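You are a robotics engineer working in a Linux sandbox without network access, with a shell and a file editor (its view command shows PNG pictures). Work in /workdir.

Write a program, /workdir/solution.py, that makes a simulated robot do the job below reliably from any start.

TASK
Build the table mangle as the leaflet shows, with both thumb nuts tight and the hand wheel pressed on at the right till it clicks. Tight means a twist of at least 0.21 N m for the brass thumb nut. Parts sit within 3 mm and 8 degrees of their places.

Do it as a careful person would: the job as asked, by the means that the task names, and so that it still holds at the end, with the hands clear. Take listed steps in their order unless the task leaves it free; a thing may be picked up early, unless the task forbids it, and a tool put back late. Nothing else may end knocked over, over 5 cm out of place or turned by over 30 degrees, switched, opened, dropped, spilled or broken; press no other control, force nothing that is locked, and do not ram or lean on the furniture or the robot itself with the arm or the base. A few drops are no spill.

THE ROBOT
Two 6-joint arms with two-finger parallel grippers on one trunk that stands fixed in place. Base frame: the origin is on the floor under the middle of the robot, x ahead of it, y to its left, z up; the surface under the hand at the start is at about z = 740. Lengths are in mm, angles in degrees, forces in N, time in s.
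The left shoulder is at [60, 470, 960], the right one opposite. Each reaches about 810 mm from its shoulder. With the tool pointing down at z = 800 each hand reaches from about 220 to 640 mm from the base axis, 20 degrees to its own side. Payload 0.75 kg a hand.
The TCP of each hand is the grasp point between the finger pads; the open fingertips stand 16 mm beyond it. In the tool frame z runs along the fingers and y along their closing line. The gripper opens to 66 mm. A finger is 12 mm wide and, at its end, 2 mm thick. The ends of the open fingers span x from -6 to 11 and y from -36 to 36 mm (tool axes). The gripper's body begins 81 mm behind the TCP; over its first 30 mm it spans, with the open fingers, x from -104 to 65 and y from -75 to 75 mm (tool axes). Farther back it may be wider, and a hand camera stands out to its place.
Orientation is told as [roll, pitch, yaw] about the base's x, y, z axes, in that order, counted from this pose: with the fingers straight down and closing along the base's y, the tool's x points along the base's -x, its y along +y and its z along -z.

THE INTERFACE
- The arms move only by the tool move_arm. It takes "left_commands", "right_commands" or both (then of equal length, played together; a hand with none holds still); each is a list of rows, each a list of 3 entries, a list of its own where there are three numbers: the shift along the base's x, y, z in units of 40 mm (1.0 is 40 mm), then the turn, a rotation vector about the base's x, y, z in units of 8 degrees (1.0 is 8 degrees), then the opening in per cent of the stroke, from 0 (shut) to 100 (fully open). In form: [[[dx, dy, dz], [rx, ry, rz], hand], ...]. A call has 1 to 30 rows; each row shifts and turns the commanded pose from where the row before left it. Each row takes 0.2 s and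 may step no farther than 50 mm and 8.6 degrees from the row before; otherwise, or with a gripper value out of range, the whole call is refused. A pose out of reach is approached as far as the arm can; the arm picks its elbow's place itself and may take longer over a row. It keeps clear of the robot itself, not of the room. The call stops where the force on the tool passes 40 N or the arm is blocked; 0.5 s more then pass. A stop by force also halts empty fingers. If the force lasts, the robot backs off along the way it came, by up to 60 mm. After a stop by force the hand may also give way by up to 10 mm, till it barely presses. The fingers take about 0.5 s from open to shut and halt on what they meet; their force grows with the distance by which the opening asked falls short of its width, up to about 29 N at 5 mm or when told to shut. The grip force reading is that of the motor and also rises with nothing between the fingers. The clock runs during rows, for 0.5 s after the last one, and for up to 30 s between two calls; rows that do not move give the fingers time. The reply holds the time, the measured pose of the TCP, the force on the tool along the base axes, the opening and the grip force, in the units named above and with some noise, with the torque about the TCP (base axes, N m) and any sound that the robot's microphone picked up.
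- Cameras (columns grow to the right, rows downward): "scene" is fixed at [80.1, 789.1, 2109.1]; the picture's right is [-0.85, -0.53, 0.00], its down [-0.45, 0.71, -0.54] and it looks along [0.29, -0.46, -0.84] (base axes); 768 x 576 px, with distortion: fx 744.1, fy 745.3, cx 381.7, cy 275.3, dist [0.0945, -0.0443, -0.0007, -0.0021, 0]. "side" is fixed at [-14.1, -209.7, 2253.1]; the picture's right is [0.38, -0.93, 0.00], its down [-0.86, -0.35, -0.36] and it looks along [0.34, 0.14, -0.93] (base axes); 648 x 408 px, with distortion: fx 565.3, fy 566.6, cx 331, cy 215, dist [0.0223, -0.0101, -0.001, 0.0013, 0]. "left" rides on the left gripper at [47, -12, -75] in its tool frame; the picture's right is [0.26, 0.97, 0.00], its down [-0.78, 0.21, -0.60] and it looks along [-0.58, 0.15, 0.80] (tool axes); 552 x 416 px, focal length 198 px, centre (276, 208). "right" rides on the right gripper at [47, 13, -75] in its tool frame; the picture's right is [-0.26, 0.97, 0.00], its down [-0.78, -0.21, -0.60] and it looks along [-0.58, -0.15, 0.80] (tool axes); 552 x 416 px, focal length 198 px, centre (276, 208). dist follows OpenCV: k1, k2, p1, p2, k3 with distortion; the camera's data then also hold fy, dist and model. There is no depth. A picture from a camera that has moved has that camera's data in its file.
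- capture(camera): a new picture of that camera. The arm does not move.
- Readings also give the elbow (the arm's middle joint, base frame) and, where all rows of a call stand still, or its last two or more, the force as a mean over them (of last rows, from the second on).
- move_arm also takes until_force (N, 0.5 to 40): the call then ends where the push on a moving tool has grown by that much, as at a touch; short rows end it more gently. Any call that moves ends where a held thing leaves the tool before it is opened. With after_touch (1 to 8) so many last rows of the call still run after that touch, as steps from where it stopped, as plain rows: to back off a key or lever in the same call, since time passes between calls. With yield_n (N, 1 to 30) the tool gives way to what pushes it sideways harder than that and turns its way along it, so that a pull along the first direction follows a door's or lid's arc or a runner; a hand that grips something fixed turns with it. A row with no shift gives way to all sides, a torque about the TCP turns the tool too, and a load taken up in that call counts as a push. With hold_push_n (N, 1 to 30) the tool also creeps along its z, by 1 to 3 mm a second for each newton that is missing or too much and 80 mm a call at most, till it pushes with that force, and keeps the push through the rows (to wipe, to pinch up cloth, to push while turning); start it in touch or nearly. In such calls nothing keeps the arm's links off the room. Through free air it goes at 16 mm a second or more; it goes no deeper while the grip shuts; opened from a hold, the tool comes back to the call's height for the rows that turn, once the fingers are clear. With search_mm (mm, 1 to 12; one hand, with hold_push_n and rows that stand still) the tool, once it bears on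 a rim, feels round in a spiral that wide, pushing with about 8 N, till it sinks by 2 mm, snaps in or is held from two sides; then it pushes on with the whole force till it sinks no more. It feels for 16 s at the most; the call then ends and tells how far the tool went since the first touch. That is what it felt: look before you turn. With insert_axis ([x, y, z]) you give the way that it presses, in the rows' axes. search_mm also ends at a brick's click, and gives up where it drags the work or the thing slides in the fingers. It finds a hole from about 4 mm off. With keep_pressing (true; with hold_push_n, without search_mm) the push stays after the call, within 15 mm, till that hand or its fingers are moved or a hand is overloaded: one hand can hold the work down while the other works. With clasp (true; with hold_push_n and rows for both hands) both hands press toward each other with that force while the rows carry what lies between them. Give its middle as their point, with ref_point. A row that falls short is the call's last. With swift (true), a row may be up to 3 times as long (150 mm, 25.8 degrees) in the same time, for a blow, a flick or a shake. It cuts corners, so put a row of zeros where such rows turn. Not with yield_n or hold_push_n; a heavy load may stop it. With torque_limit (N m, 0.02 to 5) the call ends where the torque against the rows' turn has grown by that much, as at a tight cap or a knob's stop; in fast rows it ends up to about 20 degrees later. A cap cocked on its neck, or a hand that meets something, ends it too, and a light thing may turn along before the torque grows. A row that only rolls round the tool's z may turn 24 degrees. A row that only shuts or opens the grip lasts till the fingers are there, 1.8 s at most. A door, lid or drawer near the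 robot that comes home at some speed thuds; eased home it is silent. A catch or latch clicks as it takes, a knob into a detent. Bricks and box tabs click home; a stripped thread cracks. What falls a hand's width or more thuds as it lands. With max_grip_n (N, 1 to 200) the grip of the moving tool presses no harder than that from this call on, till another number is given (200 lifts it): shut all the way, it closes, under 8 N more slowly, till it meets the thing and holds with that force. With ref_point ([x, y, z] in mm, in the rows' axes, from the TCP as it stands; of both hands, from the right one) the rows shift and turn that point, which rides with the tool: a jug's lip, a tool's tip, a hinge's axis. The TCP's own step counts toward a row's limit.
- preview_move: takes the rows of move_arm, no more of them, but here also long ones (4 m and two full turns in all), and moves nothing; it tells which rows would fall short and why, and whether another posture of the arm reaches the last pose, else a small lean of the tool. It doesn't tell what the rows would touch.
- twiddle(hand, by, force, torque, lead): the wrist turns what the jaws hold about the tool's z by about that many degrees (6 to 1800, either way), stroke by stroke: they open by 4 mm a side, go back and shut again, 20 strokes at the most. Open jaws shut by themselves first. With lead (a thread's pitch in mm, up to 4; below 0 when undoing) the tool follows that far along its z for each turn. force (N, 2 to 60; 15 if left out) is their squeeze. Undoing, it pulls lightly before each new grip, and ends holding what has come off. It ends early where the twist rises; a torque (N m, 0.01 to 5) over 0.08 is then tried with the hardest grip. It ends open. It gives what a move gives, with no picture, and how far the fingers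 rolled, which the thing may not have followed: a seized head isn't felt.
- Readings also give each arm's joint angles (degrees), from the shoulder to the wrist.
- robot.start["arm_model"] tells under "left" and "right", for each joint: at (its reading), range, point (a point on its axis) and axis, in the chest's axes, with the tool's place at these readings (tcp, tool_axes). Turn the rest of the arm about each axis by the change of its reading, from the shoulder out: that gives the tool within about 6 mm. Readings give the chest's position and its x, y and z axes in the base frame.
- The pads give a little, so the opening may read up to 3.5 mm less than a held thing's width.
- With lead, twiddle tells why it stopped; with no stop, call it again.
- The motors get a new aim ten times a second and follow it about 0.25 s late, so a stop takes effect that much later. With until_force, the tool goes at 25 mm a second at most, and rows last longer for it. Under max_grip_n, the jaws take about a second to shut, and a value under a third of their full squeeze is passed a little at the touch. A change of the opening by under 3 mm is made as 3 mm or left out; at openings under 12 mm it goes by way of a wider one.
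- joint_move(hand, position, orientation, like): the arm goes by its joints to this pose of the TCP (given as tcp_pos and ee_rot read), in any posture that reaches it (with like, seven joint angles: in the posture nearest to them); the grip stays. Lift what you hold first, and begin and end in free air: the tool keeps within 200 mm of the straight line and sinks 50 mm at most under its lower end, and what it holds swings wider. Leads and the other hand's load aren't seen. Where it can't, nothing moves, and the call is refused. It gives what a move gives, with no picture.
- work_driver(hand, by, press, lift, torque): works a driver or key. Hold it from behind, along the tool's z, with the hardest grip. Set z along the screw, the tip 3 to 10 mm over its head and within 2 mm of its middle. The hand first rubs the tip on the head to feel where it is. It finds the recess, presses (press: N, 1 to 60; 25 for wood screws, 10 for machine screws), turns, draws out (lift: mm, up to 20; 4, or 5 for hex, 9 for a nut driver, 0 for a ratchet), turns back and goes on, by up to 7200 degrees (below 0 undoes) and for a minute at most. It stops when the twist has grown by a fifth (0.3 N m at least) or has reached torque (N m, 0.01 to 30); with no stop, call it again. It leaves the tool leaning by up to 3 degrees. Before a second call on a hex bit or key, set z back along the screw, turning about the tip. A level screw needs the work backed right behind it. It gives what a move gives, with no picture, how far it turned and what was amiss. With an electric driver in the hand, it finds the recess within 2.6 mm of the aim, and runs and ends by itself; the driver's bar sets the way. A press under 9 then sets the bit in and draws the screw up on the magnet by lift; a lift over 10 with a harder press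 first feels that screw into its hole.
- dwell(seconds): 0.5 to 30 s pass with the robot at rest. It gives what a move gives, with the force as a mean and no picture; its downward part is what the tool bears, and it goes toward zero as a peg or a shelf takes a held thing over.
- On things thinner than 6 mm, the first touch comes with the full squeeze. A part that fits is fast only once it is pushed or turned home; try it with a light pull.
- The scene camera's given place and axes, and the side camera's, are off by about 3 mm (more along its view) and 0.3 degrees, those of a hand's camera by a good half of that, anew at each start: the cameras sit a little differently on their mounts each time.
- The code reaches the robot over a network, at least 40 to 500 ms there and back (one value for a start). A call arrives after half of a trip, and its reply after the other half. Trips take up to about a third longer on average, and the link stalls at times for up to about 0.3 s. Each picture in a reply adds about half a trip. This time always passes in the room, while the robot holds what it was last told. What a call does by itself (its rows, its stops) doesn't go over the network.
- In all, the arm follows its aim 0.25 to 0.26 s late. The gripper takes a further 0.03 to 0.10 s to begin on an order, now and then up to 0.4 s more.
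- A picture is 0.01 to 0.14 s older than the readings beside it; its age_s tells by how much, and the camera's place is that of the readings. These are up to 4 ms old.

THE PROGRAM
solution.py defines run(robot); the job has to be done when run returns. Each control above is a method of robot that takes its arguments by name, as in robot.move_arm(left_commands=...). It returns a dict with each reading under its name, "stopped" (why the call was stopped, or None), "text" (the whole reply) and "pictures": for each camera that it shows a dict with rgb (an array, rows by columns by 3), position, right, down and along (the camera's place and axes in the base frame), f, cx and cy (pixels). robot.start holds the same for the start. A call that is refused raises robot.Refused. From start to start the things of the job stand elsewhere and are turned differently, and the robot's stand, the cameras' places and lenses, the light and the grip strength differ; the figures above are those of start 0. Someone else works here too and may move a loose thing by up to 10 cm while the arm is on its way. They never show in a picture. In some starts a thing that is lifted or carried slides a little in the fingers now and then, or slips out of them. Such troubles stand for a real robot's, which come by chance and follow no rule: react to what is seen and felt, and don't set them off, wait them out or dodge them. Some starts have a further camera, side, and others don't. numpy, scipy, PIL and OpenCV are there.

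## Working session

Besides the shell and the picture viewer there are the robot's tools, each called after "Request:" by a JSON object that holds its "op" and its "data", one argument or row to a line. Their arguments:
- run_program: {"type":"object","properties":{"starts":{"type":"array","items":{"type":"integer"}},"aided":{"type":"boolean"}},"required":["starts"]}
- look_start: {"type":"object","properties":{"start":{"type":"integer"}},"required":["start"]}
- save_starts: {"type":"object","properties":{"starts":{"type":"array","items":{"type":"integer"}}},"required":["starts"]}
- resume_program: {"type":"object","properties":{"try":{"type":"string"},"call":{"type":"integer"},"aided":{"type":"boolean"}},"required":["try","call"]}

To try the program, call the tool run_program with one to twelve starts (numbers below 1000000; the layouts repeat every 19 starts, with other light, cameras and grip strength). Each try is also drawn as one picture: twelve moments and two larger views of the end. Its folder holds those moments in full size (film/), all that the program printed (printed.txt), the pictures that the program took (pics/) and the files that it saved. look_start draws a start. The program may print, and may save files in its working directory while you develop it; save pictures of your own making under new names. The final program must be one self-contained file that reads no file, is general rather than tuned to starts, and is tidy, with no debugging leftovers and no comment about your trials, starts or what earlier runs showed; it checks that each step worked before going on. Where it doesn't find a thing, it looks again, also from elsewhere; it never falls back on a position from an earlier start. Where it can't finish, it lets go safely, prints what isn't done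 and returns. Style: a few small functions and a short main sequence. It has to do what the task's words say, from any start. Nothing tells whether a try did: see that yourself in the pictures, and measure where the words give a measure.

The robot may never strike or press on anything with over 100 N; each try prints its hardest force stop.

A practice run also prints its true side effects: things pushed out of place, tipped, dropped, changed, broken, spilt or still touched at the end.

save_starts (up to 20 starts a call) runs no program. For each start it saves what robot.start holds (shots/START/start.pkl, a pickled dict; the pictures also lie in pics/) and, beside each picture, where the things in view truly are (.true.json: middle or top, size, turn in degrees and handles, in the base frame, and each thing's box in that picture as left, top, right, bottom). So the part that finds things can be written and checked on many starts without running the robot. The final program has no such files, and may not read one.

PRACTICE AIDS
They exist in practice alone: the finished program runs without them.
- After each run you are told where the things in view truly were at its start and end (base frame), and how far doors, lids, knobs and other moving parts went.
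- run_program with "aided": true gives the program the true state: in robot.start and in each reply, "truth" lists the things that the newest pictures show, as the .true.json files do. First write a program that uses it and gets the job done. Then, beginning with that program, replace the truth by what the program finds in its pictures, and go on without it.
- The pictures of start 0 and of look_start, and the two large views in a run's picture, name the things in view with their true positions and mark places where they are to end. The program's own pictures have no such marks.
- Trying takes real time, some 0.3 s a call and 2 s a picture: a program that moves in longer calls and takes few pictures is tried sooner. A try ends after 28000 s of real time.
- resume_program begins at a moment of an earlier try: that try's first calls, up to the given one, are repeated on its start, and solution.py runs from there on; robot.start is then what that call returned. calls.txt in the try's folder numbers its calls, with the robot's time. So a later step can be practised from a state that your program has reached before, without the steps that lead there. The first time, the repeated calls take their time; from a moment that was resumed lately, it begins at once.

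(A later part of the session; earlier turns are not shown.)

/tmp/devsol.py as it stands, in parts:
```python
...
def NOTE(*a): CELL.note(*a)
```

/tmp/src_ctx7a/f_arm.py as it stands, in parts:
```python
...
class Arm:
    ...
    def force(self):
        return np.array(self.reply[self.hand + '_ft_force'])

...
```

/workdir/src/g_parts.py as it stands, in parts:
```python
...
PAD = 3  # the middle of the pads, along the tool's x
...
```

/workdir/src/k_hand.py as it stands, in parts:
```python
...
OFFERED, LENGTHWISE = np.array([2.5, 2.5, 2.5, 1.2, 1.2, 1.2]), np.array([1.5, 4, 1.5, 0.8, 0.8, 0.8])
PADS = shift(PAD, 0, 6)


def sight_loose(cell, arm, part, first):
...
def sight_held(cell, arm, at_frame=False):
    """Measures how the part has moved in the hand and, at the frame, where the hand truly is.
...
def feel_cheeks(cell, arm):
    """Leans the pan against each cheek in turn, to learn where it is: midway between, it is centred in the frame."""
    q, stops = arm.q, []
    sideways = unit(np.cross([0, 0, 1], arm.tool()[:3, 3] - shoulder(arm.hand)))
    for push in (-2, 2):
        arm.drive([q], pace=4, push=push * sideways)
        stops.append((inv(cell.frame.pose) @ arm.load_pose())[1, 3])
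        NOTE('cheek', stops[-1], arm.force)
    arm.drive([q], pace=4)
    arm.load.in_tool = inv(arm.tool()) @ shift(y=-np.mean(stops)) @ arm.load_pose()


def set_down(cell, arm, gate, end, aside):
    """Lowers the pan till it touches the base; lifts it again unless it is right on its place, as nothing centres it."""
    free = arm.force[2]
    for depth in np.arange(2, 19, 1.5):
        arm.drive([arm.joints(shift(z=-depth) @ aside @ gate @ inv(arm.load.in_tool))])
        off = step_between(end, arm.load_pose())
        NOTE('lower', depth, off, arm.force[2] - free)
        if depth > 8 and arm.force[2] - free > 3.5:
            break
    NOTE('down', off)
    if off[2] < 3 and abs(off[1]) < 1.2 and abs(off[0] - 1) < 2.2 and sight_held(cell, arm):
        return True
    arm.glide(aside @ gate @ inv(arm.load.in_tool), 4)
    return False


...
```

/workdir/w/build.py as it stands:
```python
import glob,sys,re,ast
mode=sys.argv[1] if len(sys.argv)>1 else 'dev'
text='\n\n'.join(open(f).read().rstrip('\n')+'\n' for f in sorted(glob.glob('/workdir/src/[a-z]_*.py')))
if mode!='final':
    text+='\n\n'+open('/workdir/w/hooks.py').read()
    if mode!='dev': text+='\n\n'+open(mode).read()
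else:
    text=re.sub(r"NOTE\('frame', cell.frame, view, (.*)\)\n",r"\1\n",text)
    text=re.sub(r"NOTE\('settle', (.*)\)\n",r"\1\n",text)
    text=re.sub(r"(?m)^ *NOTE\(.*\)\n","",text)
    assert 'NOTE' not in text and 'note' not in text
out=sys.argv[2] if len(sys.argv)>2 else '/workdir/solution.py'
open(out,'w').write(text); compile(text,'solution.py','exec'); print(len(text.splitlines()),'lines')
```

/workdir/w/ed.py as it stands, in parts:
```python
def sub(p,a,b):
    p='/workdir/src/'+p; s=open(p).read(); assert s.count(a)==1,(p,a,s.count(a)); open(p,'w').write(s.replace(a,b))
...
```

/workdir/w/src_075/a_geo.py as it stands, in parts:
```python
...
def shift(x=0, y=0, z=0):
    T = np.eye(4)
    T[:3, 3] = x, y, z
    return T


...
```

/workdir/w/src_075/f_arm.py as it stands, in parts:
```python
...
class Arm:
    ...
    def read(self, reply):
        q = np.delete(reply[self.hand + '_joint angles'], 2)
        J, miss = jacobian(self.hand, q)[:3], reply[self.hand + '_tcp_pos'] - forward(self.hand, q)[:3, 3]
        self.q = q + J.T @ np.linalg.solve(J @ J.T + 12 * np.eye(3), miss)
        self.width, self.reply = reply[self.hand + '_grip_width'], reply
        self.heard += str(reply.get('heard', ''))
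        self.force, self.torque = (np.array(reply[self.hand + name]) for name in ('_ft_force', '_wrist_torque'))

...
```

```bash
cd /workdir && for s in 159 161 166 167; do echo "=== $s"; grep -E 'TRUTH|cheek|down|aside|put:|seat|slipped|poke' runs/076_start$s/printed.txt | sed -E 's/ sd \[.*//; s/ +/ /g; s/^\[([0-9]+) [0-9]+s\]/\1/; s/\.0,/,/g' | cut -c1-130; done; grep -E 'lower|approach' runs/076_start161/printed.txt | sed -E 's/ +/ /g' | head -40
```

```text
=== 159
140 put:l c2.6 w2 t18 az-19^ L16 z22
147 aside drip pan right 0.74 279 [-0.7 -1.4 -0.8 -0.3 0.1 -0. ]
147 TRUTH aside [474, 98, 800.0] -90.0 17 [780, 820.0] est [-115.3 -1. 59. ]
183 cheek -3.093162272633336 [-1.3 1.7 -1.4]
183 TRUTH cheek [573, 97, 787.0] -90.0 17 [766, 807.0] est [-17.2 -3.1 44.5]
184 cheek 2.9567776728086983 [ 2.6 -4.7 -2.4]
184 TRUTH cheek [577, 103, 785.0] -90.0 17 [765, 806.0] est [-12.9 3. 43.6]
203 down [ 3.2 -0.6 -1.2 -0.5 -0.3 0.3]
203 TRUTH down [590, 100, 772.0] -89.0 18 [752, 793.0] est [-0.6 -0.6 32.2]
204 poke
208 cheek -2.4183623431809735 [ 2.4 -0.1 -1.8]
208 TRUTH cheek [584, 97, 785.0] -90.0 17 [763, 806.0] est [-6.5 -2.5 44.6]
209 cheek 3.3228298544381545 [ 0.3 -2.8 -1.8]
209 TRUTH cheek [590, 103, 785.0] -90.0 18 [764, 807.0] est [-0.8 3.2 45.4]
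224 down [ 0.5 -1.5 -1.1 -0.1 -0.3 -0.1]
224 TRUTH down [587, 98, 772.0] -90.0 18 [752, 793.0] est [-3.3 -1.5 32.3]
225 poke
230 cheek -3.008350783931988 [ 0.1 1.2 -0.8]
230 TRUTH cheek [582, 97, 786.0] -90.0 17 [766, 806.0] est [-8.3 -3. 45.9]
231 cheek 3.155350006559061 [-1.2 -1.9 -2.2]
231 TRUTH cheek [587, 103, 786.0] -90.0 18 [765, 807.0] est [-3.4 3.1 46.4]
244 down [ 0.9 -0.1 -1.2 -0.1 -0.3 0.1]
244 TRUTH down [587, 100, 772.0] -90.0 18 [752, 793.0] est [-2.9 -0. 32.3]
246 TRUTH relaxed [588, 100, 772.0] -90.0 18 [752, 793.0] est [-2.9 -0. 32.2]
247 TRUTH opened [589, 100, 764.0] -90.0 0 [752, 776.0] est [-2.9 -0. 32.2]
249 seat drip pan left 0.65 193 [-0.6 -0.3 -0.5 -0.6 -1.3 -0.1]
249 TRUTH seat [589, 100, 764.0] -90.0 0 [752, 776.0] est [ 0. -0. 22.4]
=== 161
130 TRUTH relaxed [370, -120, 752.0] 90.0 0 [740, 764.0] est [-218.6 -220.6 11.5]
131 TRUTH opened [370, -120, 752.0] 90.0 0 [740, 764.0] est [-218.6 -220.6 11.5]
174 TRUTH relaxed [368, -119, 752.0] 90.0 0 [740, 764.0] est [-220.3 -219.2 10.9]
175 TRUTH opened [368, -119, 752.0] 90.0 0 [740, 764.0] est [-220.3 -219.2 10.9]
194 put:l c6.6 w2 t34 az-47^ L-1 z26
205 aside drip pan right 0.61 223 [-0.7 0.9 -0.9 0.1 -0.9 0.2]
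205 TRUTH aside [471, 102, 802.0] 90.0 24 [779, 825.0] est [-117.7 1.2 61.5]
237 cheek -3.9813415797792544 [-0.8 1. -1.4]
237 TRUTH cheek [568, 97, 789.0] 90.0 24 [766, 812.0] est [-21.3 -4. 47.5]
238 cheek 1.952623181982105 [ 2.8 -2.3 -1.4]
238 TRUTH cheek [572, 103, 788.0] 90.0 24 [765, 811.0] est [-17.9 2. 46.7]
259 down [ 2.7 -2.9 -2.9 -0.4 -0.7 0.1]
259 TRUTH down [585, 97, 775.0] 90.0 25 [752, 798.0] est [-4.1 -2.8 33.7]
260 poke
262 cheek -3.0017281776918736 [ 2.9 -0.4 -2.4]
262 TRUTH cheek [580, 97, 787.0] 90.0 24 [764, 810.0] est [-10.3 -3. 45.6]
263 cheek 3.1427824569977645 [-0.1 -1.9 -2. ]
263 TRUTH cheek [586, 103, 789.0] 90.0 24 [766, 812.0] est [-3.8 3.1 47.7]
279 down [ 0.8 -1.8 -3.1 -0.3 -0.3 -0.1]
279 TRUTH down [584, 98, 775.0] 90.0 24 [752, 798.0] est [-5.9 -1.7 33.5]
280 poke
286 cheek -2.1779598467596486 [ 0.9 0.3 -2.2]
286 TRUTH cheek [579, 97, 792.0] 90.0 24 [769, 815.0] est [-10.8 -2.2 50.2]
287 cheek 3.400261510713122 [ 0.2 -2.1 -1.1]
287 TRUTH cheek [583, 103, 792.0] 90.0 24 [769, 815.0] est [-6.4 3.4 50.5]
307 down [ 2.1 -0.4 -3.4 -0.2 -0.4 -0.2]
307 TRUTH down [585, 99, 775.0] 90.0 25 [752, 798.0] est [-4.6 -0.4 33.3]
309 TRUTH relaxed [585, 99, 775.0] 89.0 25 [752, 798.0] est [-4.7 -0.4 33.3]
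310 TRUTH opened [589, 99, 764.0] 90.0 0 [752, 776.0] est [-4.7 -0.4 33.3]
312 seat drip pan left 0.65 248 [-0.5 -0.4 -0.4 -0.4 -1.1 -0.5]
312 TRUTH seat [589, 99, 764.0] 90.0 0 [752, 776.0] est [ 0. 0. 22.4]
=== 166
128 TRUTH relaxed [371, -89, 753.0] -90.0 1 [740, 765.0] est [-219.6 -188.3 10. ]
129 TRUTH opened [371, -89, 752.0] -90.0 0 [740, 764.0] est [-219.6 -188.3 10. ]
169 TRUTH relaxed [369, -89, 752.0] -90.0 0 [740, 764.0] est [-220.5 -188.9 10.8]
170 TRUTH opened [369, -89, 752.0] -90.0 0 [740, 764.0] est [-220.5 -188.9 10.8]
191 put:l c2.3 w2 t14 az-55v L10 z18
203 aside drip pan right 0.50 160 [-0.2 0.2 0. -0.2 0.5 0. ]
203 TRUTH aside [475, 98, 796.0] -90.0 8 [780, 813.0] est [-114.5 -1.2 54.9]
240 cheek -4.859816025972819 [-1.2 3. -0.1]
240 TRUTH cheek [576, 97, 782.0] -90.0 9 [763, 802.0] est [-13.3 -5.3 40.5]
241 cheek 0.1186331249892163 [ 4.5 -6.2 -3.2]
241 TRUTH cheek [581, 103, 782.0] -90.0 9 [762, 802.0] est [-8.9 -0.3 40.3]
264 down [ 1.5 1.8 -3.3 -0. -0.1 0.1]
264 TRUTH down [590, 102, 768.0] -90.0 9 [752, 785.0] est [ 0.2 1.8 26.5]
265 poke
267 cheek -3.368260501529676 [ 3.1 0.4 -1.9]
267 TRUTH cheek [590, 97, 785.0] -90.0 9 [769, 802.0] est [-0.1 -3.3 43.3]
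268 cheek 2.9239891882220377 [ 3.2 -4.9 -1.4]
268 TRUTH cheek [593, 103, 783.0] -90.0 10 [766, 800.0] est [ 3.3 2.9 41.1]
289 down [ 3.7 -1.7 -3. -0.1 -0.5 -0.2]
289 TRUTH down [592, 98, 769.0] -90.0 10 [752, 785.0] est [ 2.3 -1.7 26.8]
290 poke
294 cheek -2.9219441098700685 [ 2.7 -1.6 -2.1]
294 TRUTH cheek [583, 97, 780.0] -90.0 9 [764, 797.0] est [-7. -2.9 38.4]
295 cheek 2.8771261843105833 [-1.5 0.7 -1.9]
295 TRUTH cheek [590, 103, 785.0] -90.0 10 [767, 802.0] est [ 0.7 2.8 42.7]
315 down [ 1.8 -0.3 -3.3 -0.1 -0.3 -0.1]
315 TRUTH down [590, 99, 769.0] -90.0 10 [752, 785.0] est [ 0.5 -0.3 26.5]
317 TRUTH relaxed [590, 99, 769.0] -90.0 9 [752, 785.0] est [ 0.4 -0.4 26.5]
318 TRUTH opened [590, 99, 764.0] -89.0 0 [752, 776.0] est [ 0.4 -0.4 26.5]
320 seat drip pan left 0.58 260 [ 0.1 -0.8 -0.3 -0.4 -1.7 0.8]
320 TRUTH seat [590, 99, 764.0] -89.0 0 [752, 776.0] est [ 0. 0. 22.4]
=== 167
143 put:l c3.2 w2 t31 az-38^ L10 z26
151 aside drip pan right 0.69 262 [ 0.1 -1.3 0.6 -0.4 0.3 -0.3]
151 TRUTH aside [520, 97, 805.0] -90.0 24 [782, 828.0] est [-118.5 -1.4 62.4]
185 cheek -3.402288421654106 [-2.6 4.2 -0.1]
185 TRUTH cheek [619, 97, 791.0] -89.0 25 [767, 814.0] est [-19.2 -3.4 48.1]
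186 cheek 2.4521032412937984 [ 0.5 -2.3 -0.6]
186 TRUTH cheek [623, 103, 791.0] -90.0 25 [766, 815.0] est [-15.3 2.4 48.3]
207 down [ 2.1 -0.4 -3.8 -0.3 -0.4 0.1]
207 TRUTH down [634, 100, 775.0] -89.0 25 [752, 799.0] est [-4.6 -0.3 32.9]
209 TRUTH relaxed [634, 100, 775.0] -89.0 25 [752, 798.0] est [-4.7 -0.2 33. ]
210 TRUTH opened [639, 99, 764.0] -90.0 0 [752, 776.0] est [-4.7 -0.2 33. ]
212 seat drip pan left 0.64 182 [-0.6 0.2 -3.3 -0.1 1.2 -0.5]
212 TRUTH seat [639, 99, 764.0] -90.0 0 [752, 776.0] est [ 0. 0. 22.4]
[211 374s] approach [-0.8 0.9 -1.1 -0.1 0.1 -0.1] [0. 0. 0.]
[215 378s] approach [-0.3 -0.1 -1.1 0.1 0.2 0.1] [ 0.6 -0.6 0.8]
[243 407s] approach [-0.9 1.1 -2.1 -0. 0. -0.2] [0. 0. 0.]
[247 411s] approach [-0.6 -0.3 -0.3 -0.2 0.1 -0.1] [ 0.6 -0.8 1.4]
[248 412s] lower 2.0 [-0.3 0.9 7.5 0.1 0.3 0.2] -0.5
[249 413s] lower 3.5 [ 1.6 -0.5 7.4 0.3 -0.1 -0.1] 0.0
[250 414s] lower 5.0 [ 0.9 -0.2 6.2 0.2 -0.1 0. ] -0.3
[251 415s] lower 6.5 [ 0.6 -0.4 4.1 0. 0. 0.1] 1.3
[252 416s] lower 8.0 [ 0.5 -0.1 1.9 0.1 0.1 0.1] 0.3
[253 417s] lower 9.5 [ 0.8 -0.3 1.1 -0. 0. 0.3] 1.4000000000000001
[254 418s] lower 11.0 [ 1. -0.3 0.7 -0.1 0. 0.3] 0.4
[255 419s] lower 12.5 [ 0.7 0.2 -1.7 0. 0.2 0.4] 0.4
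[256 420s] lower 14.0 [ 0.5 0.1 -3.4 0.1 0.2 0.3] 1.1
[257 421s] lower 15.5 [ 2.3 -0.8 -2.4 -0.2 -0.3 0.3] 0.19999999999999998
[258 422s] lower 17.0 [ 1.3 -1.6 -2.9 -0.3 -0.2 -0.2] 2.1
[259 423s] lower 18.5 [ 2.7 -2.9 -2.9 -0.4 -0.7 0.1] 2.3
[268 435s] approach [-0.4 1. -1.6 -0.2 0. 0. ] [0. 0. 0.]
[269 436s] lower 2.0 [-0.9 1.4 6.2 -0.1 0.2 0. ] -1.1
[270 437s] lower 3.5 [-0.4 0.8 5.8 0. 0.1 -0.1] -0.1
[271 438s] lower 5.0 [-0.2 1.2 4.3 0.1 0.2 -0. ] -0.9
[272 439s] lower 6.5 [-0.4 1.2 1.6 0.1 0.3 -0. ] 0.0
[273 440s] lower 8.0 [0.4 1.5 2.1 0.2 0.1 0.1] -0.5
[274 441s] lower 9.5 [-0.2 -0.9 0.6 0.1 -0.1 0.1] -0.9
[275 442s] lower 11.0 [-1. -1.1 -1.8 0. 0. -0. ] 0.0
[276 443s] lower 12.5 [-0.8 -0.2 -3.3 -0. 0.2 0.1] 0.30000000000000004
[277 444s] lower 14.0 [-0.5 -0.6 -3.5 -0.1 0.1 0.1] 0.8
[278 445s] lower 15.5 [ 0.2 -1.4 -3.3 -0.2 -0.1 -0.1] 2.0
[279 446s] lower 17.0 [ 0.8 -1.8 -3.1 -0.3 -0.3 -0.1] 4.1000000000000005
[292 461s] approach [-2. -0.5 -1.9 0.2 0.3 -0. ] [0. 0. 0.]
[296 465s] approach [-0.5 1.2 -0.7 -0.1 0.1 0.1] [1.4 0.4 1.3]
[297 466s] lower 2.0 [-0.3 1.2 7. 0. 0.2 0.1] 1.2000000000000002
[298 467s] lower 3.5 [-0.5 1.4 5.4 0.1 0.3 0.1] 0.7000000000000001
[299 468s] lower 5.0 [ 0.6 1. 5.5 0. -0. 0.1] 1.0
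[300 469s] lower 6.5 [0.5 1.2 3.1 0.1 0.1 0.1] 1.0
[301 470s] lower 8.0 [0.4 1.4 1.3 0.1 0.2 0.2] 1.5
[302 471s] lower 9.5 [-0.2 1.6 -0.9 0.2 0.4 0.2] 0.6000000000000001
[303 472s] lower 11.0 [ 1.4 0.6 -1.4 0.1 0.2 0.2] -0.19999999999999996
[304 473s] lower 12.5 [ 1.2 -0.3 -0.9 -0.1 0.3 0.1] -1.7
[305 474s] lower 14.0 [ 1.5 0.6 -3.9 -0. 0.2 0.3] 3.0999999999999996
[306 475s] lower 15.5 [ 2.1 0. -3.5 -0.1 -0.2 0.2] 1.3
```

```bash
cd /workdir && cat > /tmp/e.py <<'EOF'
exec(open('/workdir/w/ed.py').read())
sub('k_hand.py','''        NOTE('lower', depth, off, arm.force[2] - free)
''','''        aside = shift(y=-0.3 * off[1]) @ aside
        NOTE('lower', depth, off, arm.force[2] - free)
''')
sub('k_hand.py','''    if off[2] < 3 and abs(off[1]) < 1.2 and abs(off[0] - 1) < 2.2 and sight_held(cell, arm):
''','''    if off[2] < 3 and norm((off[:2] - [SLIDES_BACK, 0]) / [2.5, 1.6]) < 1 and sight_held(cell, arm):
''')
sub('k_hand.py','for push in (-2, 2):','for push in (-2.5, 2.5):')
sub('k_hand.py','''PADS = shift(PAD, 0, 6)
''','''PADS = shift(PAD, 0, 6)
SLIDES_BACK = 1.5  # how far the pan does so as it tips flat
''')
EOF
python /tmp/e.py; python w/sum.py 075 | grep -v '^ *$' | sed -E 's/@[0-9]+//g' | grep -v '!cpu' | cut -c1-260 | uniq | head -90
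```

```text
075_start158 L6 | 0 T P lt17^****** s68 | 1 T lt54v*** s78 | 2 T lt48^* s78 | 3 T lt24^ S T 
   !the grey roller was not where it had been
   T lt69^ s80 | 4 S T lt40^ s84 | 5 T L T lt54v s80 | 6 T lt30^ s74 | 7 T rt54v** s71 | 8 T lt30^ s83 | 9 T lt48v* s72 | 10 T rt54v* s65 s66 tw=0.43 | 11 T L T 
   !the thumb nut lies otherwise than was thought
   T lt18^**** s75 s73 tw=0.47 | 12 T P rt85v s78 | 13 T rt75v <1630 snap> s62 push=33.0 ALL DONE 
075_start159 L7 | 0 T P lt17^********* 
   !the drip pan does not go in
   lt5^ T lt15v** s70 | 1 T lt54v s70 | 2 T lt54v*** s75 | 3 T lt24^ S T lt57^ <782 stopped in row 8 (left hand): the arm was blocked> 
   !the left arm was stopped in row 8 (left hand): the arm was blocked; the commanded pose is now the measured one
   lt1v T lt61^ s85 | 4 S T lt38^ s82 | 5 T lt54v s74 | 6 T lt30^ s75 | 7 T rt54v s59 | 8 T lt31^ <1075 thud stopped (left hand): the held thing left the tool> 
   !the left arm was stopped (left hand): the held thing left the tool; the commanded pose is now the measured one
   !the buffer slipped out of the fingers
   T lt90v s52 | 9 T lt42v s80 | 10 T rt54v* s72 s67 tw=0.37 | 11 T L T lt30^ s74 s71 tw=0.32 | 12 T P rt90^ s85 | 13 T rt75^ <1607 snap> s63 push=31.5 ALL DONE 
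075_start160 L8 | 0 T L T 
   !the drip pan was not where it had been
   T 
   !the fingers missed the drip pan
   T 
   !the drip pan was not where it had been
   T P 
   !no free way for the left arm
   P 
   !no free way for the left arm
   P 
   !no free way for the left arm
   P 
   !no free way for the left arm
   P 
   !no free way for the left arm
   P 
   !the drip pan was not where it had been
   <286 stopped in row 14 (right hand): the force on the tool changed by as mu> T L T lt15v***** s59 | 1 T lt54v s74 | 2 T 
   !the bearing was not where it had been
   T lt48v s79 | 3 T lt52^ s70 | 4 T lt40^ s85 | 5 T lt54v s68 | 6 T lt30^ s67 | 7 T rt54v s50 | 8 T lt30^ s68 | 9 T lt42v s67 | 10 T rt54v*** s69 s58 tw=0.38 | 11 T L T lt30^ s63 s58 tw=0.42 | 12 T P <1421 stopped (left hand): the held thing left the tool> 
   !the left arm was stopped (left hand): the held thing left the tool; the commanded pose is now the measured one
   !the feed board slipped out of the fingers
   T P rt90v* s80 | 13 T rt75v <1547 stopped in row 6 (right hand): the held thing left the tool> 
   !the right arm was stopped in row 6 (right hand): the held thing left the tool; the commanded pose is now the m
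   !the hand wheel slipped out of the fingers
   T rt72v <1625 snap> s67 push=27.0 ALL DONE 
075_start161 L9 | 0 T L T lt35^******* s59 | 1 T lt48^ s67 | 2 T lt48v s70 | 3 T lt61^ s79 | 4 T lt40^ s80 | 5 T lt48v s79 | 6 T lt30^ s72 | 7 T rt54v s75 | 8 T lt30^ s72 | 9 T lt42v s67 | 10 T rt54v s76 s57 tw=0.34 | 11 T L T lt30^ s64 s75 tw=0.33 | 12 T P rt
075_start162 L10 | 0 T P lt17^****** s68 | 1 T lt54v** s79 | 2 T lt54v s78 | 3 T lt60^ s78 | 4 T lt40^ s74 | 5 T L T lt54v s79 | 6 T lt30^ s73 | 7 T rt54v s73 | 8 T lt42^ s78 | 9 T lt48v s72 | 10 T rt54v s70 s65 tw=0.27 | 11 T L T lt30^ s74 s71 tw=0.29 | 12 T 
075_start163 L11 | 0 T L T lt20v* s68 | 1 T lt54v s74 | 2 T lt48^ s66 | 3 S T lt56^ s83 | 4 T lt39^* s86 | 5 T lt48v s78 | 6 T lt30^ s71 | 7 T rt60v s57 | 8 T lt43^ s73 | 9 T lt42v s78 | 10 T rt54v s66 s63 tw=0.47 | 11 T L T lt30^ s65 s72 tw=0.34 | 12 T P rt86
075_start164 L12 | 0 T P lt28^********* 
   !the drip pan does not go in
   P rt54v T P lt29^******* s60 | 1 T lt54v s70 | 2 T lt48^ s66 | 3 S T lt56^ s74 | 4 T lt40^ s76 | 5 T lt54v s80 | 6 T lt30^ s70 | 7 T 
   !the buffer was not where it had been
   T rt54v s71 | 8 T lt30^ s62 | 9 T <1277 stopped in row 4 (left hand): the held thing left the tool> 
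   !the left arm was stopped in row 4 (left hand): the held thing left the tool; the commanded pose is now the mea
   !the top bar slipped out of the fingers
   T lt48v* s75 | 10 T rt54v s75 s65 tw=0.41 | 11 T L T lt30^ s71 s63 tw=0.32 | 12 T P rt90v** s31 s37 s34 
   !the feed board does not sit right
   s44 s36 s39 
   !no way to bring the feed board to its place
   s35 s33 s31 T lt90^ s60 | 13 T rt75v <1985 snap> s54 push=34.5 ALL DONE 
075_start165 L13 | 0 T L T lt14v* s63 | 1 T lt54v s73 | 2 T lt48^ s63 | 3 T lt60^ s84 | 4 T lt40^ s81 | 5 T lt54v* s77 | 6 T lt24^ s61 | 7 T rt54v s75 | 8 T lt31^ s75 | 9 T lt48v s68 | 10 T rt54v*** s65 s71 tw=0.29 | 11 T L T lt30^* s67 s67 tw=0.34 | 12 T P <1
   !the left arm was stopped (left hand): the held thing left the tool; the commanded pose is now the measured one
   !the feed board slipped out of the fingers
   T P rt90v s78 | 13 T rt75^* <1267 snap> s60 push=25.5 ALL DONE 
075_start166 L14 | 0 T L T lt15v********* 
   !the drip pan does not go in
   lt11v T lt14v********* 
   !the drip pan does not go in
   lt14v T lt14v***** s64 | 1 T lt54v s67 | 2 T lt48v s74 | 3 T lt24^ S T lt64^ s77 | 4 S T lt34^ s69 | 5 T L T lt54v s70 | 6 T lt30^ s67 | 7 T rt55v s65 | 8 T lt30^ s68 | 9 T lt48v* s61 | 10 T rt54v* s63 s67 tw=0.33 | 11 T lt54v* s69 s69 tw=0.28 | 12 T P rt84
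075_start167 L15 | 0 T P lt30^********* 
   !the drip pan does not go in
   P 
   !no free way for the left arm
   P rt54v T P <500 thud> lt20v* s43 s30 s37 
   !the drip pan does not sit right
   s43 s36 s42 T lt21v*** s52 | 1 T L T lt72^ s67 | 2 T lt48^ s69 | 3 T lt24^ S T lt64^ s79 | 4 S T lt40^ s79 | 5 T 
   !the pressure block was not where it had been
   T L T lt72^ s79 | 6 T 
   !the pressure block was not where it had been
   T lt30^ s74 | 7 T rt54v s66 | 8 T lt30^ s77 | 9 T lt55v s70 | 10 T L T lt54v*** s63 s61 tw=0.31 | 11 T L T lt30^ s72 s75 tw=0.33 | 12 T P rt84^ s72 | 13 T rt70v <1968 snap> s47 push=36.0 ALL DONE 
075_start168 L16 | 0 T L T lt15v s66 | 1 T lt54v s71 | 2 T lt48v s73 | 3 S T lt61v s74 | 4 S T lt40^ s83 | 5 T L T lt54v s78 | 6 T lt30^ s76 | 7 T rt54v s72 | 8 T lt30^ s72 | 9 T lt48v s73 | 10 T rt54v** s69 s70 tw=0.34 | 11 T L T lt30^* s70 s66 tw=0.37 | 12 T
   !the feed board was not where it had been
   T P rt84v s77 | 13 T rt75v <1252 snap> s62 push=30.0 ALL DONE 
075_start169 L17 | 0 T P lt26^****** s71 | 1 T L T rt54v* s75 | 2 T lt48v s73 | 3 T lt69^ s75 | 4 T lt40^ s80 | 5 T lt54v* s74 | 6 T lt30^ s72 | 7 T rt54v* s63 | 8 T lt30^ s71 | 9 T lt48v s60 | 10 T 
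   !the thumb nut was not where it had been
   T rt42^ s62 s56 tw=0.45 | 11 T L T 
   !the thumb nut lies otherwise than was thought
   T lt6^ s67 s63 tw=0.35 | 12 T P rt90^ s85 | 13 T rt75v <1396 snap> s66 push=33.0 ALL DONE 
```

```bash
cd /workdir && python w/build.py final && python w/lint.py solution.py; rm -rf w/src_077; cp -r src w/src_077; cp solution.py w/final_077.py; grep -c '' solution.py; grep -n 'NOTE\|open(\|pickle' solution.py; cat src/m_job.py; df -h /workdir | tail -1
```

```text
2239 lines
undefined set()
longest line 134 22
2239
# ---------------------------------------------------------------- the job

Step = collections.namedtuple('Step', 'name side ways seat')


def steps():
    """The leaflet's steps, with ways and seats in the frame's axes."""
    sides, wheel = (-1, 1), shift(0, -123.5, 69.4) @ turn(X, 90)
    return [Step('drip pan', 0, pan_ways(), shift(z=10.5)),
            *[Step('bearing', s, slide_ways(s, 49.5, (0, 20, 40, 55, 65, 75, 90)), shift(0, 95 * s, 49.5)) for s in sides],
            Step('grey roller', 0, roller_ways(69.5, 86), shift(z=69.5)),
            Step('cream roller', 0, roller_ways(109.7, 182), shift(z=109.7)),
            *[Step('pressure block', s, slide_ways(s, 122, (0, 10, 20)), shift(0, 95 * s, 122)) for s in sides],
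            *[Step('buffer', s, buffer_ways(shift(0, 95 * s, 122)), shift(0, 95 * s, 141.5)) for s in sides],
            Step('top bar', 0, bar_ways(), shift(z=166.3)),
            *[Step('thumb nut', s, nut_ways(s), shift(-19.5 * s, 95 * s, 181.3)) for s in sides],
            Step('feed board', 0, board_ways(), shift(-52, 0, 68)),
            Step('hand wheel', 0, wheel_ways(wheel), wheel)]


def pick_part(cell, step):
    """The loose part for the step; of two, the one that lies more to the step's side."""
    loose = [part for part in cell.parts if part.name == step.name and not part.seated]
    return max(loose, key=lambda part: -np.inf if part.pose is None else step.side * part.pose[1, 3])


def carry_out(cell, step):
    part, seat = pick_part(cell, step), cell.frame.pose @ step.seat
    ways = [(cost, cell.frame.pose @ np.array(way)) for cost, way in step.ways]
    (fasten if part.shape is NUT else mount)(cell, part, ways, seat)


def clear_hands(cell):
    """Lays down what a hand still holds and takes both arms away from the table; each gets two tries."""
    put_down(cell)
    for arm in 2 * list(cell.arms.values()):
        try:
            cell.park(arm)
        except Trouble as trouble:
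            print(trouble)


def run(robot):
    cell, to_do = Cell(robot), steps()
    try:
        cell.find_frame()
        find_parts(cell)
        while to_do:
            carry_out(cell, to_do[0])
            to_do.pop(0)
    except Trouble as trouble:
        print(f'{trouble}; not done:', ', '.join(step.name for step in to_do))
    clear_hands(cell)
/dev/vda        252G   12G   70G  15% /
```

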